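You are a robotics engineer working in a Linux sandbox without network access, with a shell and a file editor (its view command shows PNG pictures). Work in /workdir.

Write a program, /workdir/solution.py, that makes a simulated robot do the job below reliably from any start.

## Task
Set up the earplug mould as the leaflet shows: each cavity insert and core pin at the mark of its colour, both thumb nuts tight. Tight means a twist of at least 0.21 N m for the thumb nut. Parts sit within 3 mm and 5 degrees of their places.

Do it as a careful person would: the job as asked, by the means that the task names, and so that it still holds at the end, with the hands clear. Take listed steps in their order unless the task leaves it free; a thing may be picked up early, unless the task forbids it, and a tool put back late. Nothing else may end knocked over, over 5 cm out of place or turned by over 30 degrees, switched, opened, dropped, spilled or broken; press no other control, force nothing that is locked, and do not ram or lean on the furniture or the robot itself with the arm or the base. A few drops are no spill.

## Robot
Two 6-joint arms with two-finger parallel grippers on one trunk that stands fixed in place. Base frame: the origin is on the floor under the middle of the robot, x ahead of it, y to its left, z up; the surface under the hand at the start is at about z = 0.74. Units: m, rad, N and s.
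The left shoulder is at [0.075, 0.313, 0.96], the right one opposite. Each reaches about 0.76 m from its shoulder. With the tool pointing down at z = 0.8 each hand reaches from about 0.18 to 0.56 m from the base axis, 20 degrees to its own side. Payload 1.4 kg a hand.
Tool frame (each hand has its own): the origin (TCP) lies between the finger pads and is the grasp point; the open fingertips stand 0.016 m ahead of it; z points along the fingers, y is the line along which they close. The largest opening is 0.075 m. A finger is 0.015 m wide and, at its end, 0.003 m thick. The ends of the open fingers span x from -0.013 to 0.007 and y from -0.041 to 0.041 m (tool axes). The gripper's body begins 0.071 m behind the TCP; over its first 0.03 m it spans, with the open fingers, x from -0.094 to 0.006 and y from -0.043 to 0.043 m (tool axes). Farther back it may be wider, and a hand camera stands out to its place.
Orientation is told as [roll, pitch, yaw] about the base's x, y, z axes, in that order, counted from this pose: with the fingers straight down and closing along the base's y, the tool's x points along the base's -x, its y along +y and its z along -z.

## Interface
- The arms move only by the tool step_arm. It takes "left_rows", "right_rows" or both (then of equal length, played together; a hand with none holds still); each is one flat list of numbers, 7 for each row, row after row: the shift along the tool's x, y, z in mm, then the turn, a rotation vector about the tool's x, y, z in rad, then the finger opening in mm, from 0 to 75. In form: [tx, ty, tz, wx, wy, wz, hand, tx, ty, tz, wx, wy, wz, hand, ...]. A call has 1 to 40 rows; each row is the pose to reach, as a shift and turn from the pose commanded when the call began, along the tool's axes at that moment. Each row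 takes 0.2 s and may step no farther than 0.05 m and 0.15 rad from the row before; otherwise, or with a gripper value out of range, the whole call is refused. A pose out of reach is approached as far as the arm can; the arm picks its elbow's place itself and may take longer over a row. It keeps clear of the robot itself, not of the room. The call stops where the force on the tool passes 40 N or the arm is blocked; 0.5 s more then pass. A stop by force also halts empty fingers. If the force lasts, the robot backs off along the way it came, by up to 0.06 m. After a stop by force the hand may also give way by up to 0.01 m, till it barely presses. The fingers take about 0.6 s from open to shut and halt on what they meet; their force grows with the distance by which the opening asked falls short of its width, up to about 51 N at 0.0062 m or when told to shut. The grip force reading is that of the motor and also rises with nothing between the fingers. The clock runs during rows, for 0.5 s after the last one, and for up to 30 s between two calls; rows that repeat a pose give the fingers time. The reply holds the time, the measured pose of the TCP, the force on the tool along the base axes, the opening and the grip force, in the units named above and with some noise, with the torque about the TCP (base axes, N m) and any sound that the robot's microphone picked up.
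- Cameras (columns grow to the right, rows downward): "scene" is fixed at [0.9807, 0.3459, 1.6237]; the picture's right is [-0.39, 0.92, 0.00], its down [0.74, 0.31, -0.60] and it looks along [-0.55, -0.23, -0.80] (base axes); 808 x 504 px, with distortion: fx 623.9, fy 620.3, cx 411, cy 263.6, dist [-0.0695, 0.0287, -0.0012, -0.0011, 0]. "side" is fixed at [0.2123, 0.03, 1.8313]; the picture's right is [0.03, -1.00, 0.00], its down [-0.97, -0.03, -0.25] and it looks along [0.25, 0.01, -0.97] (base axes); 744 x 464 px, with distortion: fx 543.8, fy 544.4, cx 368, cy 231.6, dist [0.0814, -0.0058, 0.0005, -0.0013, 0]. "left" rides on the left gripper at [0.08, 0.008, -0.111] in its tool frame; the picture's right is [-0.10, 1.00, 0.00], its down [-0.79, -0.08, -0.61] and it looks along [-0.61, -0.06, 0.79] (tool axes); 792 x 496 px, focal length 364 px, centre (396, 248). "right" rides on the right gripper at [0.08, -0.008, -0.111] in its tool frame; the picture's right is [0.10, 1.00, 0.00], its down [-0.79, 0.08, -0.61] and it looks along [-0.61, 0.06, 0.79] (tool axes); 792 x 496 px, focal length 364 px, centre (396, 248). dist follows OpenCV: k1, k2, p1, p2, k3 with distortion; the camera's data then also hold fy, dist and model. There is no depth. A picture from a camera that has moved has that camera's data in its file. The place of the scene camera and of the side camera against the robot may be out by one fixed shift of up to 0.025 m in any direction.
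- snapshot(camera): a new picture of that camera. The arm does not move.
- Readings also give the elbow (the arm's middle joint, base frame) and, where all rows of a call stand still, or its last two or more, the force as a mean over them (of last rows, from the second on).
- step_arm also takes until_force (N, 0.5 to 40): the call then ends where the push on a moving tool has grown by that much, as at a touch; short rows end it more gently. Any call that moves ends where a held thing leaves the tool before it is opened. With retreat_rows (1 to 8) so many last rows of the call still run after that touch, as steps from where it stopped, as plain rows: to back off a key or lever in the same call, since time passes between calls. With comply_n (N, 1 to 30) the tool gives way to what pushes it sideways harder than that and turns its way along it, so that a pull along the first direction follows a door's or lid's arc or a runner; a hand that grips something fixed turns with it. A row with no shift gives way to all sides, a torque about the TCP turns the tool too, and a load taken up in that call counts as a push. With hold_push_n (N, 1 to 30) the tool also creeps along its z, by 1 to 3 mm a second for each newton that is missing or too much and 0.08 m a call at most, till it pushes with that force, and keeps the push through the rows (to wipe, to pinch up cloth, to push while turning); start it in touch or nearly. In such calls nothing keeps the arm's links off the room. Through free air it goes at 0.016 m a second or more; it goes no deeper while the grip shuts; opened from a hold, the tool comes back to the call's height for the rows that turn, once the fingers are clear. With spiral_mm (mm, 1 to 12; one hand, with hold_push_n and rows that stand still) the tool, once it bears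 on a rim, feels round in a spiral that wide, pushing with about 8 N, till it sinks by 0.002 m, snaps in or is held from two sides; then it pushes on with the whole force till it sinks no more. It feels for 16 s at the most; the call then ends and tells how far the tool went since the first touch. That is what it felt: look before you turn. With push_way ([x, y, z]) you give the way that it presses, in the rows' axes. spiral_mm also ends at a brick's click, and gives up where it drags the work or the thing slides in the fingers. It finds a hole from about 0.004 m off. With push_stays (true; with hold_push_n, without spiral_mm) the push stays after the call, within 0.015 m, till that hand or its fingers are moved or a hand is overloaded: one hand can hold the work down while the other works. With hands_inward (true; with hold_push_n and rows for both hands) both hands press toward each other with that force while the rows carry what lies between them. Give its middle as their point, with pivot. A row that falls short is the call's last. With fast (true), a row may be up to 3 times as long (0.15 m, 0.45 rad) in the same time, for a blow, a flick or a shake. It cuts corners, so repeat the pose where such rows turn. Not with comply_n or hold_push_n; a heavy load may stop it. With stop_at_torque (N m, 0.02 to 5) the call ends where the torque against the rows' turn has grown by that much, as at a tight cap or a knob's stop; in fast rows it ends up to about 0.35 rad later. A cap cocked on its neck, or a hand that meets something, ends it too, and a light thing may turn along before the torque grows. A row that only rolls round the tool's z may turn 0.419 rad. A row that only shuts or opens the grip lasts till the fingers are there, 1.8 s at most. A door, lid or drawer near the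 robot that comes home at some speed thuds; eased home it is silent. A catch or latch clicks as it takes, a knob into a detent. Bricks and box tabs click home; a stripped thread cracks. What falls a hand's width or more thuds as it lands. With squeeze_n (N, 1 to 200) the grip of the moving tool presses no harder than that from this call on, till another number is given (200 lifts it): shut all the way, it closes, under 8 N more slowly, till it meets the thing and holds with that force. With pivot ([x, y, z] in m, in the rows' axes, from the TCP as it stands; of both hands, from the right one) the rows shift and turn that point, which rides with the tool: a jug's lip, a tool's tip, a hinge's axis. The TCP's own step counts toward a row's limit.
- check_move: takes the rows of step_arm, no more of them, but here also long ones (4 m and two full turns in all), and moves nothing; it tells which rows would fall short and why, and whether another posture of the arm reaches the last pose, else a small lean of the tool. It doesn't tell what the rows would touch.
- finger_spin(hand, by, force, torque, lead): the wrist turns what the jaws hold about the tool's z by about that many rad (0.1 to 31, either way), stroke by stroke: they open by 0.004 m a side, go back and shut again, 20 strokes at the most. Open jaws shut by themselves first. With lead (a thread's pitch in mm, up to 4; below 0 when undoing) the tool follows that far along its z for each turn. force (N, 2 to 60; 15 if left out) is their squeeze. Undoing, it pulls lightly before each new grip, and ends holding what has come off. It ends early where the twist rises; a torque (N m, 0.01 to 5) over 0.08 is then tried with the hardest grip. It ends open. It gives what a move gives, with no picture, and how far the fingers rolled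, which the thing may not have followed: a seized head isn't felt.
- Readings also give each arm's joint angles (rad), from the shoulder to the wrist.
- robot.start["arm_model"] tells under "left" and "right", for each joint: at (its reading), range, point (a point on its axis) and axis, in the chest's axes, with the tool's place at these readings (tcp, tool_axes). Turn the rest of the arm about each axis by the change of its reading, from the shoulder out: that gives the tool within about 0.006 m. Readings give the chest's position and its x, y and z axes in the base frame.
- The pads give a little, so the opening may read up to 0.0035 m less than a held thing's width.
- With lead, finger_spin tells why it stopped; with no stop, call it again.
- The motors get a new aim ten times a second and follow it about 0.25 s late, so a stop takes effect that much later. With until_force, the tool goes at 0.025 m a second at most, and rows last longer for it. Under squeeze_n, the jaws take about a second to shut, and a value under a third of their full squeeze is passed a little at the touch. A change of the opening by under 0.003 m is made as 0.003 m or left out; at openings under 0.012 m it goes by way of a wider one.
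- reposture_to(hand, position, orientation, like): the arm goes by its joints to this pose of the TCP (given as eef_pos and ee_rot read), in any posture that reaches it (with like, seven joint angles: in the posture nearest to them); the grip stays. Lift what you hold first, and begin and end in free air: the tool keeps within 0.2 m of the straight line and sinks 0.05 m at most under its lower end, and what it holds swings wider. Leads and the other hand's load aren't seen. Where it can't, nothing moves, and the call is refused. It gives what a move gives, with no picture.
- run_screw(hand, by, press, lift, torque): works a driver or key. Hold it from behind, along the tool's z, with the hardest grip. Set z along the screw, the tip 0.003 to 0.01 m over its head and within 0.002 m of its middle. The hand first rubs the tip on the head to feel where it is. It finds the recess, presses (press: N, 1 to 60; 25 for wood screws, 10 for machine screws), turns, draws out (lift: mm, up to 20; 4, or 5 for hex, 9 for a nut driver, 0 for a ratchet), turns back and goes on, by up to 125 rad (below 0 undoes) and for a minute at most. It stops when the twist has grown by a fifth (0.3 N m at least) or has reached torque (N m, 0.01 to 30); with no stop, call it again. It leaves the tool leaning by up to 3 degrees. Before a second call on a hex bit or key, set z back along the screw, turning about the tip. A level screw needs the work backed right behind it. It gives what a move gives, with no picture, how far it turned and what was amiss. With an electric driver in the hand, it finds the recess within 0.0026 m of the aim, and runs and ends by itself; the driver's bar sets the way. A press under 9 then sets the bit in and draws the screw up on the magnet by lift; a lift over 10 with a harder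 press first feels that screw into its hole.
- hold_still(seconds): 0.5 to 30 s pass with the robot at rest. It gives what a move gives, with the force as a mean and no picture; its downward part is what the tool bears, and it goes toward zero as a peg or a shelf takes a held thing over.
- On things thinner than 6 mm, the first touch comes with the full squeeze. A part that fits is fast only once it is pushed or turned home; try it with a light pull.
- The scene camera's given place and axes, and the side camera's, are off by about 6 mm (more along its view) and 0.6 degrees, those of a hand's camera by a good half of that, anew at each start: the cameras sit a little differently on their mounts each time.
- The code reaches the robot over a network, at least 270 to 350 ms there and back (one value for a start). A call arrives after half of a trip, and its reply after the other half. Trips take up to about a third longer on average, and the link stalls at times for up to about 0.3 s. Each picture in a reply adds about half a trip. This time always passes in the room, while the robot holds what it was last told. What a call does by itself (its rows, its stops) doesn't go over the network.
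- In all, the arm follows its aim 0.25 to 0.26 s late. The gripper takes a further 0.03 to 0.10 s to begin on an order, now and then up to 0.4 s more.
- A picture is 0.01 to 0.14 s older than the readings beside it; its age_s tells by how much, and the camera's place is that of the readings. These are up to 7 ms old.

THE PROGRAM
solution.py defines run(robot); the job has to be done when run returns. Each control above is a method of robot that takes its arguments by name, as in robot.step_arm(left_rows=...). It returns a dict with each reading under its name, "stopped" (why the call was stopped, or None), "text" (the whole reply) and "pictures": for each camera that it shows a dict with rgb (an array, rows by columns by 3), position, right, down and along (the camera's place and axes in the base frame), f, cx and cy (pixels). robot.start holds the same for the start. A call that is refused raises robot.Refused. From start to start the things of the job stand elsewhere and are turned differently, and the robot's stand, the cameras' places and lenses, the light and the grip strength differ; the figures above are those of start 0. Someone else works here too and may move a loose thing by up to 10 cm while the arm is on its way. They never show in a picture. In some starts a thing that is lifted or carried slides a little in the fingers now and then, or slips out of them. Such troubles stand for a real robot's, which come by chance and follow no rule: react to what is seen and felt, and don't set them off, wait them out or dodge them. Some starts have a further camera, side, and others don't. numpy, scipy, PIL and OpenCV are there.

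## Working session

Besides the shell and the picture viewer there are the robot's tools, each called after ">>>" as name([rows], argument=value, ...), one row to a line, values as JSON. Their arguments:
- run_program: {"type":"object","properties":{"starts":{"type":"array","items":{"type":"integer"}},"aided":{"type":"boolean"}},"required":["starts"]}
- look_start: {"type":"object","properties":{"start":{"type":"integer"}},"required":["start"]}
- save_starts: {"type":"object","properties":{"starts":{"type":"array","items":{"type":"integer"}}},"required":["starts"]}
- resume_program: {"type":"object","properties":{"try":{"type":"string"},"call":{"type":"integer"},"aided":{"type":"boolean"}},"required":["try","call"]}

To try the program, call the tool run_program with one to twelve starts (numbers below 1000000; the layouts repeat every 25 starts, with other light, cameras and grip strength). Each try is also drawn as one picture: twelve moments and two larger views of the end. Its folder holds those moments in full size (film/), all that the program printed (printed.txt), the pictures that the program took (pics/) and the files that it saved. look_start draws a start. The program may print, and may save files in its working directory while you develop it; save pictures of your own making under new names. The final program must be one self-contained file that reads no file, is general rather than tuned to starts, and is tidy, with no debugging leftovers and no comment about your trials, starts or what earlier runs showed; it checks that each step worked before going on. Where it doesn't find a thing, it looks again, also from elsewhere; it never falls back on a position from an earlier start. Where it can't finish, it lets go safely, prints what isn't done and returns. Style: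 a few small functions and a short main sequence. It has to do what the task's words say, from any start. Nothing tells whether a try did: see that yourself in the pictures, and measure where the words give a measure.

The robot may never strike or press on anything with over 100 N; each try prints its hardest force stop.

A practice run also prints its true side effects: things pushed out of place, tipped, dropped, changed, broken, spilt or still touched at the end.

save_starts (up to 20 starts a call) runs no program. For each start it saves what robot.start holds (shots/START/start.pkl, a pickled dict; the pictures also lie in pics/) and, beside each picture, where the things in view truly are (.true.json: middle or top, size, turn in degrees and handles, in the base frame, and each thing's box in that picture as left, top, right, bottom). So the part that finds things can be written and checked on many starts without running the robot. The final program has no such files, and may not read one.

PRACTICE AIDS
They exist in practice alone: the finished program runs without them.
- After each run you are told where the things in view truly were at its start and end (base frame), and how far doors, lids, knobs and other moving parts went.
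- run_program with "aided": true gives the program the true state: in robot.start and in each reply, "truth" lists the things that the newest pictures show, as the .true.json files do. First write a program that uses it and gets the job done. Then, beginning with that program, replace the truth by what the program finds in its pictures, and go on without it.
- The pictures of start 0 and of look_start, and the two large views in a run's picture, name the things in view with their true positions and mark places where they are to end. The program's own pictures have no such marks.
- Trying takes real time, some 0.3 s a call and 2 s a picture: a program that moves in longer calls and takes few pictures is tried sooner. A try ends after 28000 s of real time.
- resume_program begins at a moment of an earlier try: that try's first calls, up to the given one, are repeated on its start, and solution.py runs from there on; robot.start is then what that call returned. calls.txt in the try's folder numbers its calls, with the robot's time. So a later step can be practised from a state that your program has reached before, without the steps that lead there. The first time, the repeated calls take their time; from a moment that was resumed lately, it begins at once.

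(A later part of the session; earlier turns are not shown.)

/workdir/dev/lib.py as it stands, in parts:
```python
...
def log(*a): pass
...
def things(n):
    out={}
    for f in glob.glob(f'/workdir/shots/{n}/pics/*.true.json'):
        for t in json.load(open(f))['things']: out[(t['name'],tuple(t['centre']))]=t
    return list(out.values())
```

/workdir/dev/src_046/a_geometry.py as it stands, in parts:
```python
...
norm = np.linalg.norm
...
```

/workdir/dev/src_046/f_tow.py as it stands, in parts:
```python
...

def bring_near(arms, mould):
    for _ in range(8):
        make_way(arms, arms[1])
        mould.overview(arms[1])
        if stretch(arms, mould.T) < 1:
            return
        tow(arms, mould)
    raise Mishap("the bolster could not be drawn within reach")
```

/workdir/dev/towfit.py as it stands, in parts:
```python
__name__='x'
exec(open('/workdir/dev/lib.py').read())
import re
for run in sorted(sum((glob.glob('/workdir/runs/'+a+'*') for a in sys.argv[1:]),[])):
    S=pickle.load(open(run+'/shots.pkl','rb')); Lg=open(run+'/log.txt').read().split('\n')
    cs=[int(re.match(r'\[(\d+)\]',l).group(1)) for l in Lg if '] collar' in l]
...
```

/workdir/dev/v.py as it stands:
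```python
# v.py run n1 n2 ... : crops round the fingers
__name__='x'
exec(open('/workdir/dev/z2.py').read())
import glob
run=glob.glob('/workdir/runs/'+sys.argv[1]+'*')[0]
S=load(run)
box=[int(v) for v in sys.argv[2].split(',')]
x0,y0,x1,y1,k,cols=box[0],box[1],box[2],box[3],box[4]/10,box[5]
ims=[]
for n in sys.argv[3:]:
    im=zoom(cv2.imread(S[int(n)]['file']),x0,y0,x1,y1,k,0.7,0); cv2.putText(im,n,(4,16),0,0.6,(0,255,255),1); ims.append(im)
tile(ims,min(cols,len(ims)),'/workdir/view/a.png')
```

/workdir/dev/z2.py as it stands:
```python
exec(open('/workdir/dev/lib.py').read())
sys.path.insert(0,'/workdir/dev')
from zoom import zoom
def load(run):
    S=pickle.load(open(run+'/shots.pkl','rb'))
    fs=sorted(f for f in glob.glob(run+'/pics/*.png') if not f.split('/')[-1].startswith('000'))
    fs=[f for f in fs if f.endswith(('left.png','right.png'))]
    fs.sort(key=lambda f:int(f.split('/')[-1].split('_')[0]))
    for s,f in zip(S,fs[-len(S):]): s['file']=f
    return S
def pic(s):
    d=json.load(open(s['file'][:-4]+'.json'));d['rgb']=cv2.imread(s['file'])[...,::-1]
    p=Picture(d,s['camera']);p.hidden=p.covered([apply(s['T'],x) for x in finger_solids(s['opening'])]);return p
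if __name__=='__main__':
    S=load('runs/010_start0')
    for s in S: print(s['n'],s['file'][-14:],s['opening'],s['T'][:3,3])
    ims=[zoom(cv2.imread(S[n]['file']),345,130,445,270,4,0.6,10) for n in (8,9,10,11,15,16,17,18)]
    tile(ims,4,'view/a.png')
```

>>> run_program(starts=[47,48,49,50,52,53,55,56,57,51])

```text
start 47: the program ran to its end; ended at 1758 s after 885 calls; force stops 0; side effects: none; picture: runs/048_start47/film.png
truly, at the start (base frame, m): mould bolster middle [0.534, 0.092, 0.773], turned 98.0 degrees; cavity insert middle [0.465, 0.311, 0.758], turned -90.0 degrees; core pin middle [0.585, 0.295, 0.764], turned -90.0 degrees; cavity insert middle [0.465, 0.407, 0.758], turned -90.0 degrees; core pin middle [0.54, 0.295, 0.764], turned -90.0 degrees; cavity insert middle [0.465, 0.263, 0.758], turned -90.0 degrees; core pin middle [0.585, 0.375, 0.764], turned -90.0 degrees; cavity insert middle [0.465, 0.359, 0.758], turned -90.0 degrees; core pin middle [0.54, 0.375, 0.764], turned -90.0 degrees; mould lid plate middle [0.551, -0.155, 0.761], turned -85.0 degrees; filling nozzle middle [0.451, -0.163, 0.76], turned -85.0 degrees; thumb nut middle [0.446, -0.104, 0.752], turned -85.0 degrees; thumb nut middle [0.475, -0.237, 0.752], turned -43.0 degrees; insert tray middle [0.52, 0.335, 0.754], turned -90.0 degrees; plate tray middle [0.501, -0.159, 0.748], turned -85.0 degrees
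truly, at the end (base frame, m): mould bolster middle [0.32, 0.008, 0.773], turned 106.0 degrees; cavity insert middle [0.335, -0.037, 0.768], turned -153.0 degrees; core pin middle [0.336, -0.037, 0.788], turned 169.0 degrees; cavity insert middle [0.326, -0.006, 0.768], turned -165.0 degrees; core pin middle [0.327, -0.007, 0.788], turned -59.0 degrees; cavity insert middle [0.318, 0.024, 0.768], turned -173.0 degrees; core pin middle [0.318, 0.024, 0.788], turned 112.0 degrees; cavity insert middle [0.31, 0.055, 0.768], turned -174.0 degrees; core pin middle [0.31, 0.056, 0.788], turned 115.0 degrees; mould lid plate middle [0.317, 0.007, 0.787], turned 106.0 degrees; filling nozzle middle [0.301, 0.002, 0.798], turned -23.0 degrees; thumb nut middle [0.292, 0.092, 0.8], turned -78.0 degrees; thumb nut middle [0.34, -0.077, 0.8], turned -44.0 degrees; insert tray middle [0.52, 0.335, 0.754], turned -90.0 degrees; plate tray middle [0.497, -0.176, 0.748], turned -79.0 degrees
trouble: the left arm stopped in row 2 (left hand): the arm was blocked; the commanded pose is now the measured one
thumb nut tight: the wrist reads 0.48 N m
thumb nut tight: the wrist reads 0.49 N m
the mould is set up

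start 48: the program ran to its end; ended at 1956 s after 971 calls; force stops 0; side effects: none; picture: runs/048_start48/film.png
truly, at the start (base frame, m): mould bolster middle [0.54, 0.124, 0.773], turned 7.0 degrees; cavity insert middle [0.502, 0.281, 0.758], turned -88.0 degrees; core pin middle [0.623, 0.269, 0.764], turned -88.0 degrees; cavity insert middle [0.499, 0.377, 0.758], turned -88.0 degrees; core pin middle [0.578, 0.267, 0.764], turned -88.0 degrees; cavity insert middle [0.504, 0.233, 0.758], turned -88.0 degrees; core pin middle [0.62, 0.349, 0.764], turned -88.0 degrees; cavity insert middle [0.501, 0.329, 0.758], turned -88.0 degrees; core pin middle [0.575, 0.347, 0.764], turned -88.0 degrees; mould lid plate middle [0.617, -0.159, 0.761], turned -87.0 degrees; filling nozzle middle [0.517, -0.165, 0.76], turned -87.0 degrees; thumb nut middle [0.514, -0.105, 0.752], turned -87.0 degrees; thumb nut middle [0.528, -0.251, 0.752], turned -15.0 degrees; insert tray middle [0.557, 0.307, 0.754], turned -88.0 degrees
truly, at the end (base frame, m): mould bolster middle [0.308, -0.051, 0.773], turned 96.0 degrees; cavity insert middle [0.315, -0.099, 0.768], turned -93.0 degrees; core pin middle [0.314, -0.099, 0.788], turned 178.0 degrees; cavity insert middle [0.312, -0.067, 0.768], turned 165.0 degrees; core pin middle [0.311, -0.068, 0.788], turned -149.0 degrees; cavity insert middle [0.309, -0.035, 0.768], turned -162.0 degrees; core pin middle [0.308, -0.036, 0.788], turned 112.0 degrees; cavity insert middle [0.305, -0.003, 0.768], turned -174.0 degrees; core pin middle [0.306, -0.004, 0.788], turned -46.0 degrees; mould lid plate middle [0.304, -0.052, 0.787], turned 96.0 degrees; filling nozzle middle [0.287, -0.054, 0.798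], turned -47.0 degrees; thumb nut middle [0.295, 0.036, 0.8], turned -106.0 degrees; thumb nut middle [0.313, -0.139, 0.8], turned 2.0 degrees; insert tray middle [0.557, 0.307, 0.754], turned -88.0 degrees; plate tray middle [0.568, -0.162, 0.748], turned -87.0 degrees
thumb nut tight: the wrist reads 0.52 N m
thumb nut tight: the wrist reads 0.45 N m
the mould is set up

start 49: the program ran to its end; ended at 1950 s after 947 calls; force stops 0; side effects: none; picture: runs/048_start49/film.png
truly, at the start (base frame, m): mould bolster middle [0.491, 0.079, 0.773], turned -150.0 degrees; cavity insert middle [0.461, 0.297, 0.758], turned -91.0 degrees; core pin middle [0.581, 0.279, 0.764], turned -91.0 degrees; cavity insert middle [0.463, 0.393, 0.758], turned -91.0 degrees; core pin middle [0.536, 0.279, 0.764], turned -91.0 degrees; cavity insert middle [0.46, 0.249, 0.758], turned -91.0 degrees; core pin middle [0.582, 0.359, 0.764], turned -91.0 degrees; cavity insert middle [0.462, 0.345, 0.758], turned -91.0 degrees; core pin middle [0.537, 0.359, 0.764], turned -91.0 degrees; mould lid plate middle [0.564, -0.14, 0.761], turned -81.0 degrees; filling nozzle middle [0.465, -0.155, 0.76], turned -81.0 degrees; thumb nut middle [0.456, -0.096, 0.752], turned -81.0 degrees; thumb nut middle [0.487, -0.311, 0.748], turned -103.0 degrees; insert tray middle [0.516, 0.32, 0.754], turned -91.0 degrees
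truly, at the end (base frame, m): mould bolster middle [0.315, -0.054, 0.773], turned -102.0 degrees; cavity insert middle [0.324, -0.007, 0.768], turned -51.0 degrees; core pin middle [0.324, -0.008, 0.788], turned -119.0 degrees; cavity insert middle [0.317, -0.039, 0.768], turned -168.0 degrees; core pin middle [0.317, -0.039, 0.788], turned -42.0 degrees; cavity insert middle [0.31, -0.07, 0.768], turned 149.0 degrees; core pin middle [0.311, -0.07, 0.788], turned -137.0 degrees; cavity insert middle [0.304, -0.101, 0.768], turned -170.0 degrees; core pin middle [0.304, -0.101, 0.788], turned 130.0 degrees; mould lid plate middle [0.32, -0.055, 0.787], turned -102.0 degrees; filling nozzle middle [0.337, -0.059, 0.798], turned -109.0 degrees; thumb nut middle [0.338, 0.031, 0.8], turned -125.0 degrees; thumb nut middle [0.301, -0.141, 0.8], turned -92.0 degrees; insert tray middle [0.517, 0.32, 0.754], turned -91.0 degrees; plate tray middle [0.514, -0.147, 0.748], turned -81.0 degrees
thumb nut tight: the wrist reads 0.46 N m
thumb nut tight: the wrist reads 0.50 N m
the mould is set up

start 50: the program ran to its end; ended at 1925 s after 956 calls; force stops 0; side effects: none; picture: runs/048_start50/film.png
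truly, at the start (base frame, m): mould bolster middle [0.492, 0.081, 0.773], turned -145.0 degrees; cavity insert middle [0.457, 0.294, 0.758], turned -96.0 degrees; core pin middle [0.575, 0.267, 0.764], turned -96.0 degrees; cavity insert middle [0.466, 0.39, 0.758], turned -96.0 degrees; core pin middle [0.53, 0.271, 0.764], turned -96.0 degrees; cavity insert middle [0.452, 0.246, 0.758], turned -96.0 degrees; core pin middle [0.583, 0.346, 0.764], turned -96.0 degrees; cavity insert middle [0.462, 0.342, 0.758], turned -96.0 degrees; core pin middle [0.538, 0.351, 0.764], turned -96.0 degrees; mould lid plate middle [0.566, -0.146, 0.761], turned -92.0 degrees; filling nozzle middle [0.466, -0.143, 0.76], turned -92.0 degrees; thumb nut middle [0.468, -0.083, 0.752], turned -92.0 degrees; thumb nut middle [0.463, -0.23, 0.752], turned -58.0 degrees; plate tray middle [0.516, -0.144, 0.748], turned -92.0 degrees; insert tray middle [0.514, 0.313, 0.754], turned -96.0 degrees
truly, at the end (base frame, m): mould bolster middle [0.289, -0.062, 0.773], turned -101.0 degrees; cavity insert middle [0.297, -0.015, 0.768], turned -150.0 degrees; core pin middle [0.296, -0.015, 0.788], turned 126.0 degrees; cavity insert middle [0.29, -0.046, 0.768], turned -175.0 degrees; core pin middle [0.291, -0.046, 0.788], turned -138.0 degrees; cavity insert middle [0.285, -0.078, 0.768], turned -157.0 degrees; core pin middle [0.284, -0.078, 0.788], turned -160.0 degrees; cavity insert middle [0.279, -0.109, 0.768], turned -177.0 degrees; core pin middle [0.278, -0.11, 0.788], turned 107.0 degrees; mould lid plate middle [0.293, -0.063, 0.787], turned -101.0 degrees; filling nozzle middle [0.31, -0.066, 0.798], turned -69.0 degrees; thumb nut middle [0.277, -0.15, 0.8], turned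 -123.0 degrees; thumb nut middle [0.31, 0.023, 0.8], turned -85.0 degrees; insert tray middle [0.514, 0.313, 0.754], turned -96.0 degrees; plate tray middle [0.516, -0.144, 0.748], turned -92.0 degrees
thumb nut tight: the wrist reads 0.44 N m
thumb nut tight: the wrist reads 0.44 N m
the mould is set up

start 52: the program ran to its end; ended at 1798 s after 918 calls; force stops 0; side effects: none; picture: runs/048_start52/film.png
truly, at the start (base frame, m): mould bolster middle [0.542, -0.019, 0.773], turned -12.0 degrees; cavity insert middle [0.448, 0.207, 0.758], turned -92.0 degrees; core pin middle [0.568, 0.186, 0.764], turned -92.0 degrees; cavity insert middle [0.452, 0.303, 0.758], turned -92.0 degrees; core pin middle [0.523, 0.188, 0.764], turned -92.0 degrees; cavity insert middle [0.446, 0.159, 0.758], turned -92.0 degrees; core pin middle [0.571, 0.266, 0.764], turned -92.0 degrees; cavity insert middle [0.45, 0.255, 0.758], turned -92.0 degrees; core pin middle [0.526, 0.268, 0.764], turned -92.0 degrees; mould lid plate middle [0.568, -0.242, 0.761], turned -91.0 degrees; filling nozzle middle [0.468, -0.24, 0.76], turned -91.0 degrees; thumb nut middle [0.47, -0.179, 0.752], turned -91.0 degrees; thumb nut middle [0.479, -0.36, 0.75], turned -159.0 degrees; plate tray middle [0.518, -0.24, 0.748], turned -91.0 degrees; insert tray middle [0.504, 0.229, 0.754], turned -92.0 degrees
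truly, at the end (base frame, m): mould bolster middle [0.322, -0.062, 0.773], turned 78.0 degrees; cavity insert middle [0.315, -0.11, 0.768], turned -66.0 degrees; core pin middle [0.315, -0.11, 0.788], turned -107.0 degrees; cavity insert middle [0.322, -0.078, 0.768], turned 153.0 degrees; core pin middle [0.321, -0.079, 0.788], turned -83.0 degrees; cavity insert middle [0.328, -0.047, 0.768], turned -175.0 degrees; core pin middle [0.327, -0.048, 0.788], turned -96.0 degrees; cavity insert middle [0.335, -0.016, 0.768], turned 177.0 degrees; core pin middle [0.335, -0.016, 0.788], turned -45.0 degrees; mould lid plate middle [0.318, -0.062, 0.787], turned 78.0 degrees; filling nozzle middle [0.302, -0.058, 0.798], turned -139.0 degrees; thumb nut middle [0.301, -0.148, 0.8], turned -115.0 degrees; thumb nut middle [0.336, 0.025, 0.8], turned -146.0 degrees; plate tray middle [0.518, -0.241, 0.748], turned -91.0 degrees; insert tray middle [0.504, 0.229, 0.754], turned -92.0 degrees
thumb nut tight: the wrist reads 0.44 N m
thumb nut tight: the wrist reads 0.54 N m
the mould is set up

start 53: the program ran to its end; ended at 1866 s after 938 calls; force stops 0; side effects: none; picture: runs/048_start53/film.png
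truly, at the start (base frame, m): mould bolster middle [0.462, -0.029, 0.773], turned -126.0 degrees; cavity insert middle [0.46, 0.216, 0.758], turned -95.0 degrees; core pin middle [0.578, 0.19, 0.764], turned -95.0 degrees; cavity insert middle [0.467, 0.312, 0.758], turned -95.0 degrees; core pin middle [0.533, 0.194, 0.764], turned -95.0 degrees; cavity insert middle [0.456, 0.168, 0.758], turned -95.0 degrees; core pin middle [0.584, 0.27, 0.764], turned -95.0 degrees; cavity insert middle [0.464, 0.264, 0.758], turned -95.0 degrees; core pin middle [0.54, 0.274, 0.764], turned -95.0 degrees; mould lid plate middle [0.57, -0.265, 0.761], turned -90.0 degrees; filling nozzle middle [0.47, -0.265, 0.76], turned -90.0 degrees; thumb nut middle [0.47, -0.205, 0.752], turned -90.0 degrees; thumb nut middle [0.317, -0.31, 0.748], turned -39.0 degrees; plate tray middle [0.52, -0.265, 0.748], turned -90.0 degrees; insert tray middle [0.516, 0.235, 0.754], turned -95.0 degrees
truly, at the end (base frame, m): mould bolster middle [0.322, -0.052, 0.773], turned -103.0 degrees; cavity insert middle [0.331, -0.005, 0.768], turned -30.0 degrees; core pin middle [0.331, -0.005, 0.788], turned -110.0 degrees; cavity insert middle [0.324, -0.036, 0.768], turned 140.0 degrees; core pin middle [0.324, -0.037, 0.788], turned -134.0 degrees; cavity insert middle [0.317, -0.067, 0.768], turned 167.0 degrees; core pin middle [0.317, -0.068, 0.788], turned -48.0 degrees; cavity insert middle [0.31, -0.099, 0.768], turned -170.0 degrees; core pin middle [0.311, -0.099, 0.788], turned -172.0 degrees; mould lid plate middle [0.326, -0.053, 0.787], turned -103.0 degrees; filling nozzle middle [0.343, -0.057, 0.798], turned -103.0 degrees; thumb nut middle [0.346, 0.032, 0.8], turned -107.0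 degrees; thumb nut middle [0.307, -0.139, 0.8], turned -29.0 degrees; insert tray middle [0.517, 0.235, 0.754], turned -95.0 degrees; plate tray middle [0.52, -0.265, 0.748], turned -90.0 degrees
thumb nut tight: the wrist reads 0.49 N m
thumb nut tight: the wrist reads 0.55 N m
the mould is set up

start 55: the program ran to its end; ended at 1836 s after 952 calls; force stops 0; side effects: none; picture: runs/048_start55/film.png
truly, at the start (base frame, m): mould bolster middle [0.499, -0.023, 0.773], turned 4.0 degrees; cavity insert middle [0.464, 0.183, 0.758], turned -89.0 degrees; core pin middle [0.584, 0.17, 0.764], turned -89.0 degrees; cavity insert middle [0.461, 0.278, 0.758], turned -89.0 degrees; core pin middle [0.539, 0.168, 0.764], turned -89.0 degrees; cavity insert middle [0.465, 0.135, 0.758], turned -89.0 degrees; core pin middle [0.582, 0.249, 0.764], turned -89.0 degrees; cavity insert middle [0.462, 0.231, 0.758], turned -89.0 degrees; core pin middle [0.537, 0.248, 0.764], turned -89.0 degrees; mould lid plate middle [0.556, -0.252, 0.761], turned -80.0 degrees; filling nozzle middle [0.457, -0.269, 0.76], turned -80.0 degrees; thumb nut middle [0.447, -0.21, 0.752], turned -80.0 degrees; thumb nut middle [0.468, -0.328, 0.752], turned -80.0 degrees; plate tray middle [0.507, -0.26, 0.748], turned -80.0 degrees; insert tray middle [0.518, 0.208, 0.754], turned -89.0 degrees
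truly, at the end (base frame, m): mould bolster middle [0.321, -0.046, 0.773], turned 78.0 degrees; core pin middle [0.313, -0.094, 0.788], turned 149.0 degrees; core pin middle [0.32, -0.062, 0.788], turned 169.0 degrees; cavity insert middle [0.327, -0.03, 0.768], turned 179.0 degrees; core pin middle [0.327, -0.032, 0.788], turned -32.0 degrees; cavity insert middle [0.333, 0.0, 0.768], turned 155.0 degrees; core pin middle [0.333, 0.0, 0.788], turned 171.0 degrees; mould lid plate middle [0.317, -0.046, 0.787], turned 78.0 degrees; filling nozzle middle [0.301, -0.042, 0.798], turned -116.0 degrees; thumb nut middle [0.335, 0.041, 0.8], turned -85.0 degrees; thumb nut middle [0.299, -0.131, 0.8], turned -84.0 degrees; plate tray middle [0.507, -0.26, 0.748], turned -80.0 degrees; insert tray middle [0.518, 0.208, 0.754], turned -89.0 degrees
trouble: the right arm stopped in row 2 (right hand): the arm was blocked; the commanded pose is now the measured one
trouble: the right arm stopped in row 9 (right hand): the held thing left the tool; the commanded pose is now the measured one
thumb nut tight: the wrist reads 0.47 N m
thumb nut tight: the wrist reads 0.46 N m
the mould is set up

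start 56: the program ran to its end; ended at 1814 s after 920 calls; force stops 0; side effects: none; picture: runs/048_start56/film.png
truly, at the start (base frame, m): mould bolster middle [0.49, -0.007, 0.773], turned 172.0 degrees; cavity insert middle [0.454, 0.19, 0.758], turned -79.0 degrees; core pin middle [0.575, 0.198, 0.764], turned -79.0 degrees; cavity insert middle [0.435, 0.284, 0.758], turned -79.0 degrees; core pin middle [0.53, 0.189, 0.764], turned -79.0 degrees; cavity insert middle [0.463, 0.143, 0.758], turned -79.0 degrees; core pin middle [0.559, 0.276, 0.764], turned -79.0 degrees; cavity insert middle [0.444, 0.237, 0.758], turned -79.0 degrees; core pin middle [0.515, 0.268, 0.764], turned -79.0 degrees; mould lid plate middle [0.561, -0.252, 0.761], turned -85.0 degrees; filling nozzle middle [0.461, -0.26, 0.76], turned -85.0 degrees; thumb nut middle [0.456, -0.2, 0.752], turned -85.0 degrees; thumb nut middle [0.466, -0.32, 0.752], turned -85.0 degrees; plate tray middle [0.511, -0.256, 0.748], turned -85.0 degrees; insert tray middle [0.503, 0.224, 0.754], turned -79.0 degrees
truly, at the end (base frame, m): mould bolster middle [0.323, -0.062, 0.773], turned -107.0 degrees; cavity insert middle [0.335, -0.016, 0.768], turned -113.0 degrees; core pin middle [0.335, -0.015, 0.788], turned -97.0 degrees; cavity insert middle [0.325, -0.046, 0.768], turned 171.0 degrees; core pin middle [0.326, -0.046, 0.788], turned -179.0 degrees; cavity insert middle [0.316, -0.077, 0.768], turned -174.0 degrees; core pin middle [0.317, -0.077, 0.788], turned -103.0 degrees; cavity insert middle [0.307, -0.107, 0.768], turned -150.0 degrees; core pin middle [0.308, -0.107, 0.788], turned -144.0 degrees; mould lid plate middle [0.327, -0.063, 0.787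], turned -107.0 degrees; filling nozzle middle [0.343, -0.067, 0.798], turned -111.0 degrees; thumb nut middle [0.301, -0.147, 0.8], turned -100.0 degrees; thumb nut middle [0.352, 0.021, 0.8], turned -87.0 degrees; plate tray middle [0.511, -0.256, 0.748], turned -85.0 degrees; insert tray middle [0.503, 0.225, 0.754], turned -79.0 degrees
thumb nut tight: the wrist reads 0.47 N m
thumb nut tight: the wrist reads 0.49 N m
the mould is set up

start 57: the program ran to its end; ended at 1766 s after 900 calls; force stops 0; side effects: none; picture: runs/048_start57/film.png
truly, at the start (base frame, m): mould bolster middle [0.462, -0.018, 0.773], turned -76.0 degrees; cavity insert middle [0.467, 0.197, 0.758], turned -88.0 degrees; core pin middle [0.587, 0.186, 0.764], turned -88.0 degrees; cavity insert middle [0.463, 0.293, 0.758], turned -88.0 degrees; core pin middle [0.542, 0.184, 0.764], turned -88.0 degrees; cavity insert middle [0.469, 0.149, 0.758], turned -88.0 degrees; core pin middle [0.584, 0.266, 0.764], turned -88.0 degrees; cavity insert middle [0.465, 0.245, 0.758], turned -88.0 degrees; core pin middle [0.539, 0.264, 0.764], turned -88.0 degrees; mould lid plate middle [0.554, -0.256, 0.761], turned -90.0 degrees; filling nozzle middle [0.454, -0.255, 0.76], turned -90.0 degrees; thumb nut middle [0.454, -0.195, 0.752], turned -90.0 degrees; thumb nut middle [0.456, -0.415, 0.748], turned -38.0 degrees; plate tray middle [0.504, -0.255, 0.748], turned -90.0 degrees; insert tray middle [0.521, 0.223, 0.754], turned -88.0 degrees
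truly, at the end (base frame, m): mould bolster middle [0.378, -0.055, 0.773], turned -23.0 degrees; cavity insert middle [0.334, -0.038, 0.768], turned -165.0 degrees; core pin middle [0.334, -0.038, 0.788], turned 173.0 degrees; cavity insert middle [0.363, -0.051, 0.768], turned -116.0 degrees; core pin middle [0.364, -0.051, 0.788], turned 156.0 degrees; cavity insert middle [0.393, -0.064, 0.768], turned -56.0 degrees; core pin middle [0.393, -0.063, 0.788], turned -139.0 degrees; cavity insert middle [0.422, -0.076, 0.768], turned -126.0 degrees; core pin middle [0.422, -0.076, 0.788], turned -179.0 degrees; mould lid plate middle [0.38, -0.052, 0.787], turned -23.0 degrees; filling nozzle middle [0.388, -0.036, 0.798], turned -39.0 degrees; thumb nut middle [0.299, -0.016, 0.8], turned -78.0 degrees; thumb nut middle [0.461, -0.086, 0.8], turned -16.0 degrees; plate tray middle [0.504, -0.255, 0.748], turned -90.0 degrees; insert tray middle [0.521, 0.224, 0.754], turned -88.0 degrees
trouble: the left arm fell short
thumb nut tight: the wrist reads 0.48 N m
thumb nut tight: the wrist reads 0.49 N m
the mould is set up

start 51: the program ran to its end; ended at 1861 s after 911 calls; force stops 0; side effects: none; picture: runs/048_start51/film.png
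truly, at the start (base frame, m): mould bolster middle [0.47, -0.013, 0.773], turned 40.0 degrees; cavity insert middle [0.459, 0.212, 0.758], turned -86.0 degrees; core pin middle [0.58, 0.204, 0.764], turned -86.0 degrees; cavity insert middle [0.453, 0.308, 0.758], turned -86.0 degrees; core pin middle [0.535, 0.201, 0.764], turned -86.0 degrees; cavity insert middle [0.462, 0.165, 0.758], turned -86.0 degrees; core pin middle [0.575, 0.284, 0.764], turned -86.0 degrees; cavity insert middle [0.456, 0.26, 0.758], turned -86.0 degrees; core pin middle [0.53, 0.281, 0.764], turned -86.0 degrees; mould lid plate middle [0.569, -0.244, 0.761], turned -91.0 degrees; filling nozzle middle [0.469, -0.242, 0.76], turned -91.0 degrees; thumb nut middle [0.47, -0.182, 0.752], turned -91.0 degrees; thumb nut middle [0.443, -0.333, 0.752], turned 15.0 degrees; plate tray middle [0.519, -0.243, 0.748], turned -91.0 degrees; insert tray middle [0.513, 0.24, 0.754], turned -86.0 degrees
truly, at the end (base frame, m): mould bolster middle [0.324, -0.052, 0.773], turned 82.0 degrees; cavity insert middle [0.319, -0.1, 0.768], turned -91.0 degrees; core pin middle [0.319, -0.101, 0.788], turned 167.0 degrees; cavity insert middle [0.324, -0.069, 0.768], turned 149.0 degrees; core pin middle [0.324, -0.069, 0.788], turned -160.0 degrees; cavity insert middle [0.328, -0.037, 0.768], turned -171.0 degrees; core pin middle [0.328, -0.037, 0.788], turned -35.0 degrees; cavity insert middle [0.333, -0.005, 0.768], turned -179.0 degrees; core pin middle [0.332, -0.006, 0.788], turned -70.0 degrees; mould lid plate middle [0.32, -0.052, 0.787], turned 82.0 degrees; filling nozzle middle [0.303, -0.05, 0.798], turned 15.0 degrees; thumb nut middle [0.307, -0.139, 0.8], turned -108.0 degrees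; thumb nut middle [0.332, 0.036, 0.8], turned 26.0 degrees; insert tray middle [0.513, 0.24, 0.754], turned -86.0 degrees; plate tray middle [0.519, -0.243, 0.748], turned -91.0 degrees
trouble: the right arm stopped in row 3 (right hand): the arm was blocked; the commanded pose is now the measured one
thumb nut tight: the wrist reads 0.48 N m
thumb nut tight: the wrist reads 0.47 N m
the mould is set up
```

```bash
cd /workdir; for r in 048_start47 048_start55 048_start51 048_start57; do echo == $r; grep -B4 -A1 "STOP" runs/$r/log.txt | grep -v TROUBLE| cut -c1-150 | sed 's/the commanded pose is now the measured one//' | head -22; done; grep -h "  tow" runs/04[68]*/log.txt | python3 -c "
import sys,re,numpy as np
v=np.array([[float(x) for x in re.findall(r'-?\d+\.?\d*(?:e-?\d+)?',l.split('tow')[1])] for l in sys.stdin])
f=np.hypot(v[:,0],v[:,1]); print(np.percentile(f,[50,90,95,99,100]))"
```

```text
== 048_start47
[20]   tow [-10.64  -2.52   0.  ] [-19.27   6.29  -0.  ] -6.17021065919976
[20]   tow [-13.55  -1.54   0.  ] [-22.37   7.53  -0.  ] -6.470684435847862
[20]   tow [-15.96  -0.78   0.  ] [-18.54   5.78  -0.  ] -6.934729917760563
[20]   tow [-17.63  -0.43   0.  ] [-12.83   2.72  -0.  ] -6.382140231256828
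[20] STOP stopped in row 2 (left hand): the arm was blocked;  0.0204 [0.29 0.09 0.79] ["left hand out of rea
== 048_start55
[21]   tow [-0.99 -7.94  0.  ] [ -6.71 -14.94  -0.  ] -0.8326142149114313
[21]   tow [-2.31 -9.64  0.  ] [-10.12 -13.08  -0.  ] -0.5449068351266462
[21]   tow [ -3.62 -11.23   0.  ] [-10.11 -12.23  -0.  ] -0.5626199380339703
[21]   tow [ -4.89 -12.73   0.  ] [ -9.76 -11.55  -0.  ] -0.42256599932422034
[21] STOP stopped in row 2 (right hand): the arm was blocked;  0.0206 [ 0.31 -0.14  0.79] []
--
[77]   near lid [ 565.74 -255.98  764.56] [-0.    0.01  1.  ] 1.0
[78]   near lid [ 566.05 -255.84  764.62] [0.   0.01 1.  ] 1.0
[78]   gripped 0.0559
[79]    held [ 0.62  0.18  0.32  0.01  0.09 -0.01] 0.98
[79] STOP stopped in row 9 (right hand): the held thing left the tool;  0.0 [ 0.57 -0.26  0.8 ] []
[79] STOP lost its load 0.0 [ 0.57 -0.26  0.8 ] []
[80]    learn 12 1.2 [ 0.55  1.36 -0.55 -0.05 -0.43  0.37] [  0.01 -10.76   0.92 -33.75  21.03 -16.46]
== 048_start51
[15]   tow [-6.13  1.56  0.  ] [-5.34 -7.45 -0.  ] -2.4033042733517807
[15]   tow [-8.01 -0.3   0.  ] [-14.44 -14.31  -0.  ] -2.295462381056379
[15]   tow [-10.51  -2.24   0.  ] [-19.22 -14.94  -0.  ] -2.4117773433464107
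[15]   tow [-12.96  -3.39   0.  ] [-18.84  -8.88  -0.  ] -2.6810000819993407
[15] STOP stopped in row 3 (right hand): the arm was blocked;  0.0204 [ 0.3  -0.01  0.79] []
== 048_start57
[16]   tow [-11.51  -3.12   0.  ] [-16.55   5.14  -0.  ] -4.642049344788846
[16]   tow [-13.6   -2.47   0.  ] [-16.05   5.06  -0.  ] -4.643183216301527
[16]   tow [-15.6   -1.86   0.  ] [-15.37   4.66  -0.  ] -4.428479289569132
[16]   tow [-17.49  -1.32   0.  ] [-14.56   4.18  -0.  ] -4.479917483139917
[16] STOP fell short 0.0207 [ 0.3  -0.02  0.79] ["left hand out of reach, approached as far as the arm canrow 1 (row 1: the arm would meet the robot's
[ 8.50461051 14.27967466 15.16900947 16.61062608 17.63524312]
```

```bash
cd /workdir; cat > dev/moved.py <<'EOF'
exec(open('/workdir/dev/lib.py').read())
import re
for run in sorted(sum((glob.glob(f'runs/{p}*') for p in sys.argv[1:]),[])):
    n=int(run.split('start')[1])%25; th=things(n); out=[]
    S=pickle.load(open(run+'/shots.pkl','rb')); L=open(run+'/log.txt').read().split('\n'); cur=None; last=None; dropped=False
    for l in L:
        m=re.search(r'STEP (\w+) (.*) call',l)
        if m:
            cur=m.group(2); dropped=False
            if m.group(1)=='bring_near':
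                k=int(l[1:l.index(']')]); b=[t for t in th if 'bolster' in t['name']]
                d=norm(S[k+1]['mould'][0][:2,3]-b[0]['centre'][:2])
                if d>0.025: out.append(('bolster',round(d*1000)))
        if 'left the tool' in l: dropped=True
        m=re.search(r'near [a-z ]+\[(.*?)\]',l)
        if m: last=np.array([float(x) for x in m.group(1).split()])/1000
        if 'gripped' in l and last is not None and not dropped:
            key=cur.split()[-1]; d=min(norm(last[:2]-t['centre'][:2]) for t in th if key in t['name'] and 'tray' not in t['name'])
            if d>0.022: out.append((cur,round(d*1000)))
            last=None
    print(run[5:],out,'drops',sum('left the tool' in l and 'TROUBLE' in l for l in L))
EOF
python3 dev/moved.py 044 045 046 048
```

```text
044_start26 [] drops 0
044_start34 [] drops 0
044_start35 [('green insert', 83)] drops 1
044_start36 [] drops 1
044_start37 [] drops 1
044_start38 [] drops 1
045_start36 [] drops 2
045_start39 [('nozzle', 25)] drops 0
045_start40 [] drops 0
045_start41 [] drops 1
045_start42 [('lid', 26), ('thumb nut', 42), ('thumb nut', 45), ('nozzle', 43)] drops 0
045_start43 [('green insert', 46), ('thumb nut', 25), ('nozzle', 27)] drops 0
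046_start44 [] drops 0
046_start45 [('blue insert', 45)] drops 0
046_start46 [] drops 0
046_start54 [('green insert', 55)] drops 1
046_start67 [] drops 0
048_start47 [('thumb nut', 27)] drops 0
048_start48 [] drops 0
048_start49 [] drops 0
048_start50 [('green insert', 48), ('nozzle', 22)] drops 0
048_start51 [] drops 0
048_start52 [('red insert', 23), ('purple insert', 24), ('green pin', 24)] drops 0
048_start53 [] drops 0
048_start55 [] drops 1
048_start56 [] drops 0
048_start57 [('green insert', 62)] drops 0
```

```bash
cd /workdir; python3 dev/v.py 047_start44 150,0,650,400,12,3 75 76 196 202 213 214; sed -n '536,574p' runs/047_start44/log.txt | cut -c1-150
```

```text
[194]   plan nozzle [ 371.78 -143.72  797.89] [-0.65 -0.39  0.65] clear 13.9 turn 0 slant -5 [ 0.61  0.36 -0.71]
[195]    blob 1444 0.87 [ 411.04 -114.65  746.74   -0.73   -0.42    0.54]
[195]   plan nozzle [ 411.04 -114.65  746.74] [-0.73 -0.42  0.54] clear 4.0 turn 1 slant -22 [ 0.49  0.3  -0.82]
[196]    blob 1839 0.84 [401.38 -95.63 741.26   0.17  -0.92   0.35]
[196]    blob 61 0 False
[196]   plan nozzle [401.38 -95.63 741.26] [ 0.17 -0.92  0.35] clear -4.0 turn 68 slant -79 [-0.09 -0.17 -0.98]
[197]    blob 1844 0.99 [399.31 -96.28 742.18   0.22  -0.94   0.27]
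[198]   near nozzle [399.25 -96.37 743.78] [ 0.23 -0.94  0.27] 0.83
[199]   near nozzle [399.55 -97.8  746.73] [ 0.23 -0.93  0.27] 0.67
[200]   near nozzle [399.85 -97.58 746.94] [ 0.23 -0.93  0.27] 0.65
[200]   gripped 0.0213
[201]    loose 0.52 0.76
[201]    loose 0.76 0.87
[201]    held [-3.1   1.16  2.37  0.03 -0.42  0.2 ] 0.76
[202]    loose 0.63 0.74
[202]    loose 0.63 0.78
[202]    held [-2.37  0.83  3.25 -0.    1.84 -0.01] 0.78
[202]   put down [ 300.   -330.    774.95] [-0.   -0.59 -0.81] [-0.   -0.71  0.71]
[203]    blob 73 0 False
[204]    blob 92 0 False
[207]    blob 776 0.73 [ 298.39 -324.45  742.46   -0.32   -0.37    0.87]
[208]    blob 146 0 False
[208]    blob 150 0 False
[209]    blob 67 0 False
[210]    blob 108 0 False
[212]    blob 174 0 False
[213]    blob 448 0.81 [ 299.84 -311.05  742.03    0.      0.      1.  ]
[213]    blob 341 0 False
[213]    blob 257 0 False
[213]   plan nozzle [ 299.84 -311.05  742.03] [0. 0. 1.] clear -7.0 turn 0 slant 45 [ 0.26 -0.66 -0.71]
[214]    blob 2331 0.93 [ 287.65 -312.59  748.77    0.11   -0.95    0.3 ]
[214]    blob 65 0 False
[215]    blob 302 0 False
[217]    blob 66 0 False
[218]    blob 249 0 False
[218]    blob 194 0 False
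[219]    blob 367 0 False
[219]    blob 252 0 False
[219] TROUBLE the nozzle is not to be seen within reach
```

View /workdir/view/a.png

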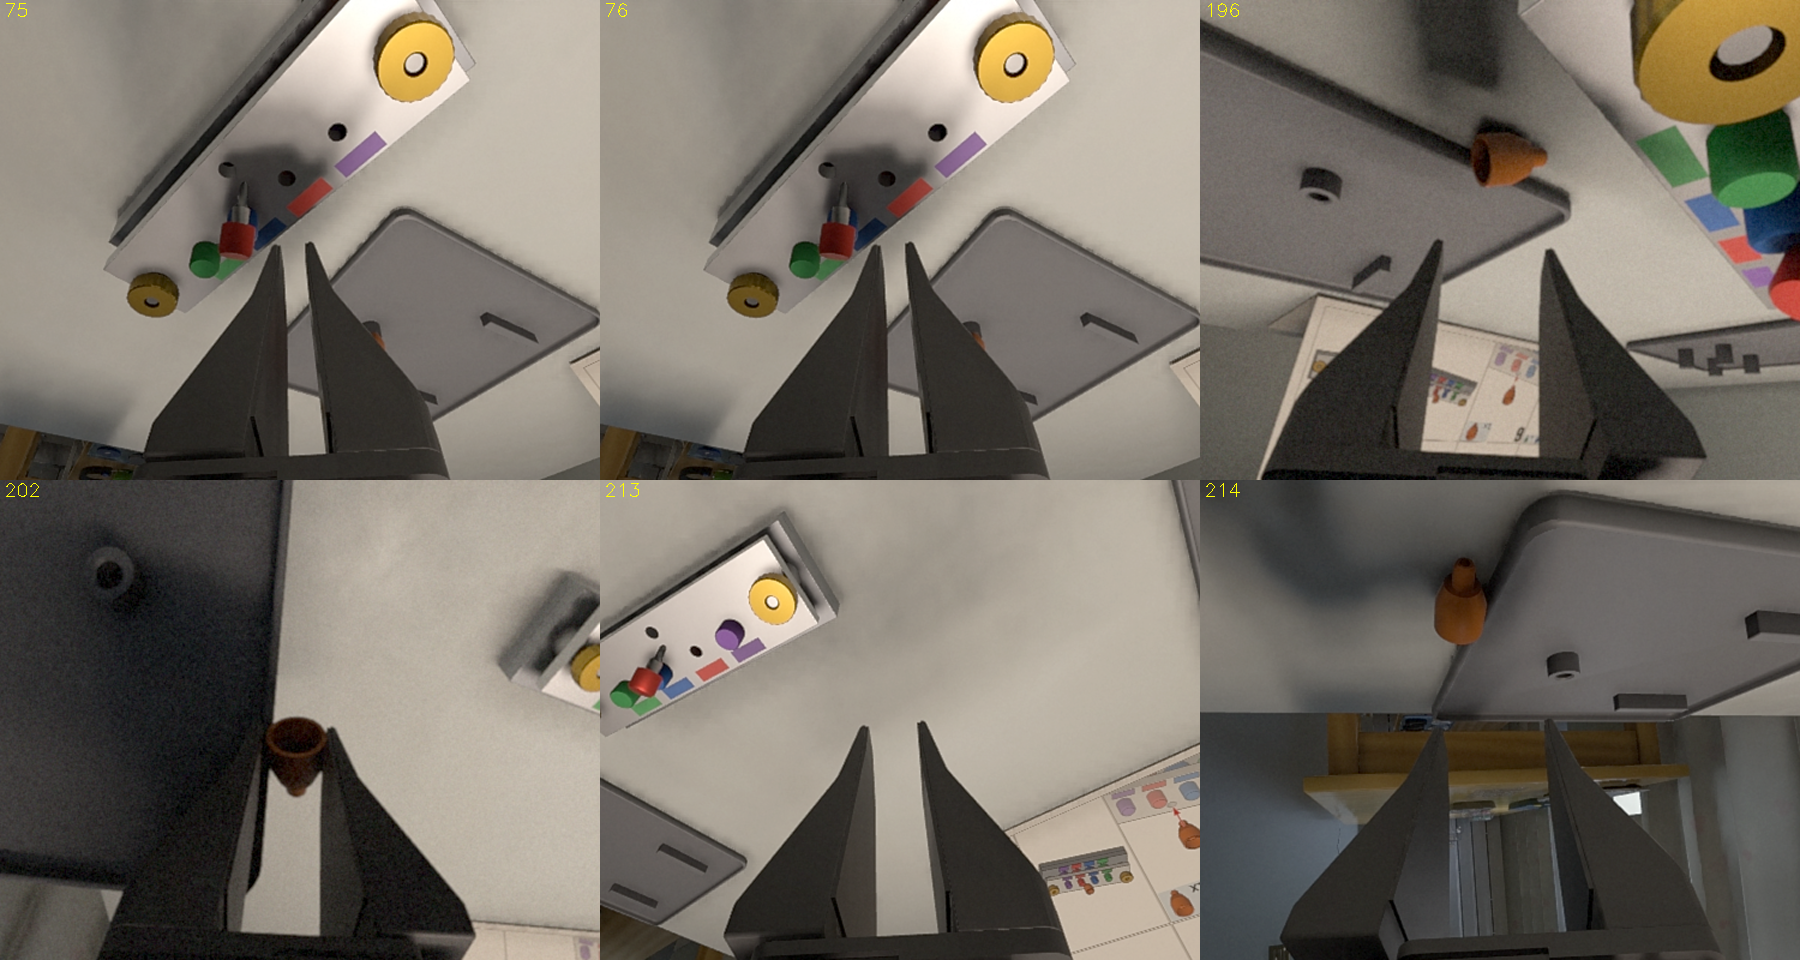

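```bash
cd /workdir; python3 - <<'EOF'
import glob,re,collections,numpy as np
D=collections.defaultdict(list)
for f in sorted(glob.glob('/workdir/runs/04[45678]_start*/log.txt')):
    cur=None;L=open(f).read().split('\n')
    for i,l in enumerate(L):
        m=re.search(r'STEP fit_\w+ (.*) call',l)
        if m: cur=m.group(1).split()[-1]
        if 'gripped' in l:
            k=cur if 'near' in L[i-1] else cur+(' stroke' if 'twist' in L[i+1] else ' tighten')
            D[k].append(float(l.split()[-1])*1000)
for k,v in D.items():
    v=np.sort(v); print(k,len(v),v[:4],np.median(v),v[-5:])
EOF
python3 - <<'EOF'
exec(open('/workdir/dev/lib.py').read())
for t in things(0):
    if 'tray' in t['name'] or 'nozzle' in t['name']: print(t)
EOF
```

```text
insert 108 [22.1 22.2 22.2 22.2] 22.549999999999997 [22.9 22.9 22.9 22.9 23. ]
lid 27 [55.8 55.8 55.8 55.8] 55.9 [56.2 56.2 56.5 56.6 56.6]
nut 56 [26.1 26.1 26.2 26.2] 26.5 [26.9 26.9 26.9 26.9 27. ]
nut stroke 661 [26.5 26.5 26.5 26.5] 26.8 [27.4 27.4 27.4 27.4 27.4]
nut tighten 78 [26.1 26.1 26.1 26.1] 26.3 [26.6 26.8 26.8 26.8 26.9]
pin 112 [14.2 14.2 14.2 14.2] 14.4 [14.6 14.7 14.8 14.8 14.8]
nozzle 28 [18.2 18.2 18.2 18.2] 18.5 [18.9 18.9 18.9 19.  21.3]
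{'name': 'filling nozzle', 'centre': [0.466, -0.143, 0.76], 'size': [0.02, 0.02, 0.029], 'yaw': -92.0, 'tilt': 0, 'foot_top_z': [0.746, 0.775]}
{'name': 'insert tray', 'centre': [0.514, 0.313, 0.754], 'size': [0.22, 0.22, 0.028], 'yaw': -96.0, 'tilt': 0, 'foot_top_z': [0.74, 0.768], 'box': [176, 256, 373, 372]}
{'name': 'plate tray', 'centre': [0.516, -0.144, 0.748], 'size': [0.22, 0.22, 0.016], 'yaw': -92.0, 'tilt': 0, 'foot_top_z': [0.74, 0.756], 'box': [0, 287, 99, 391]}
```

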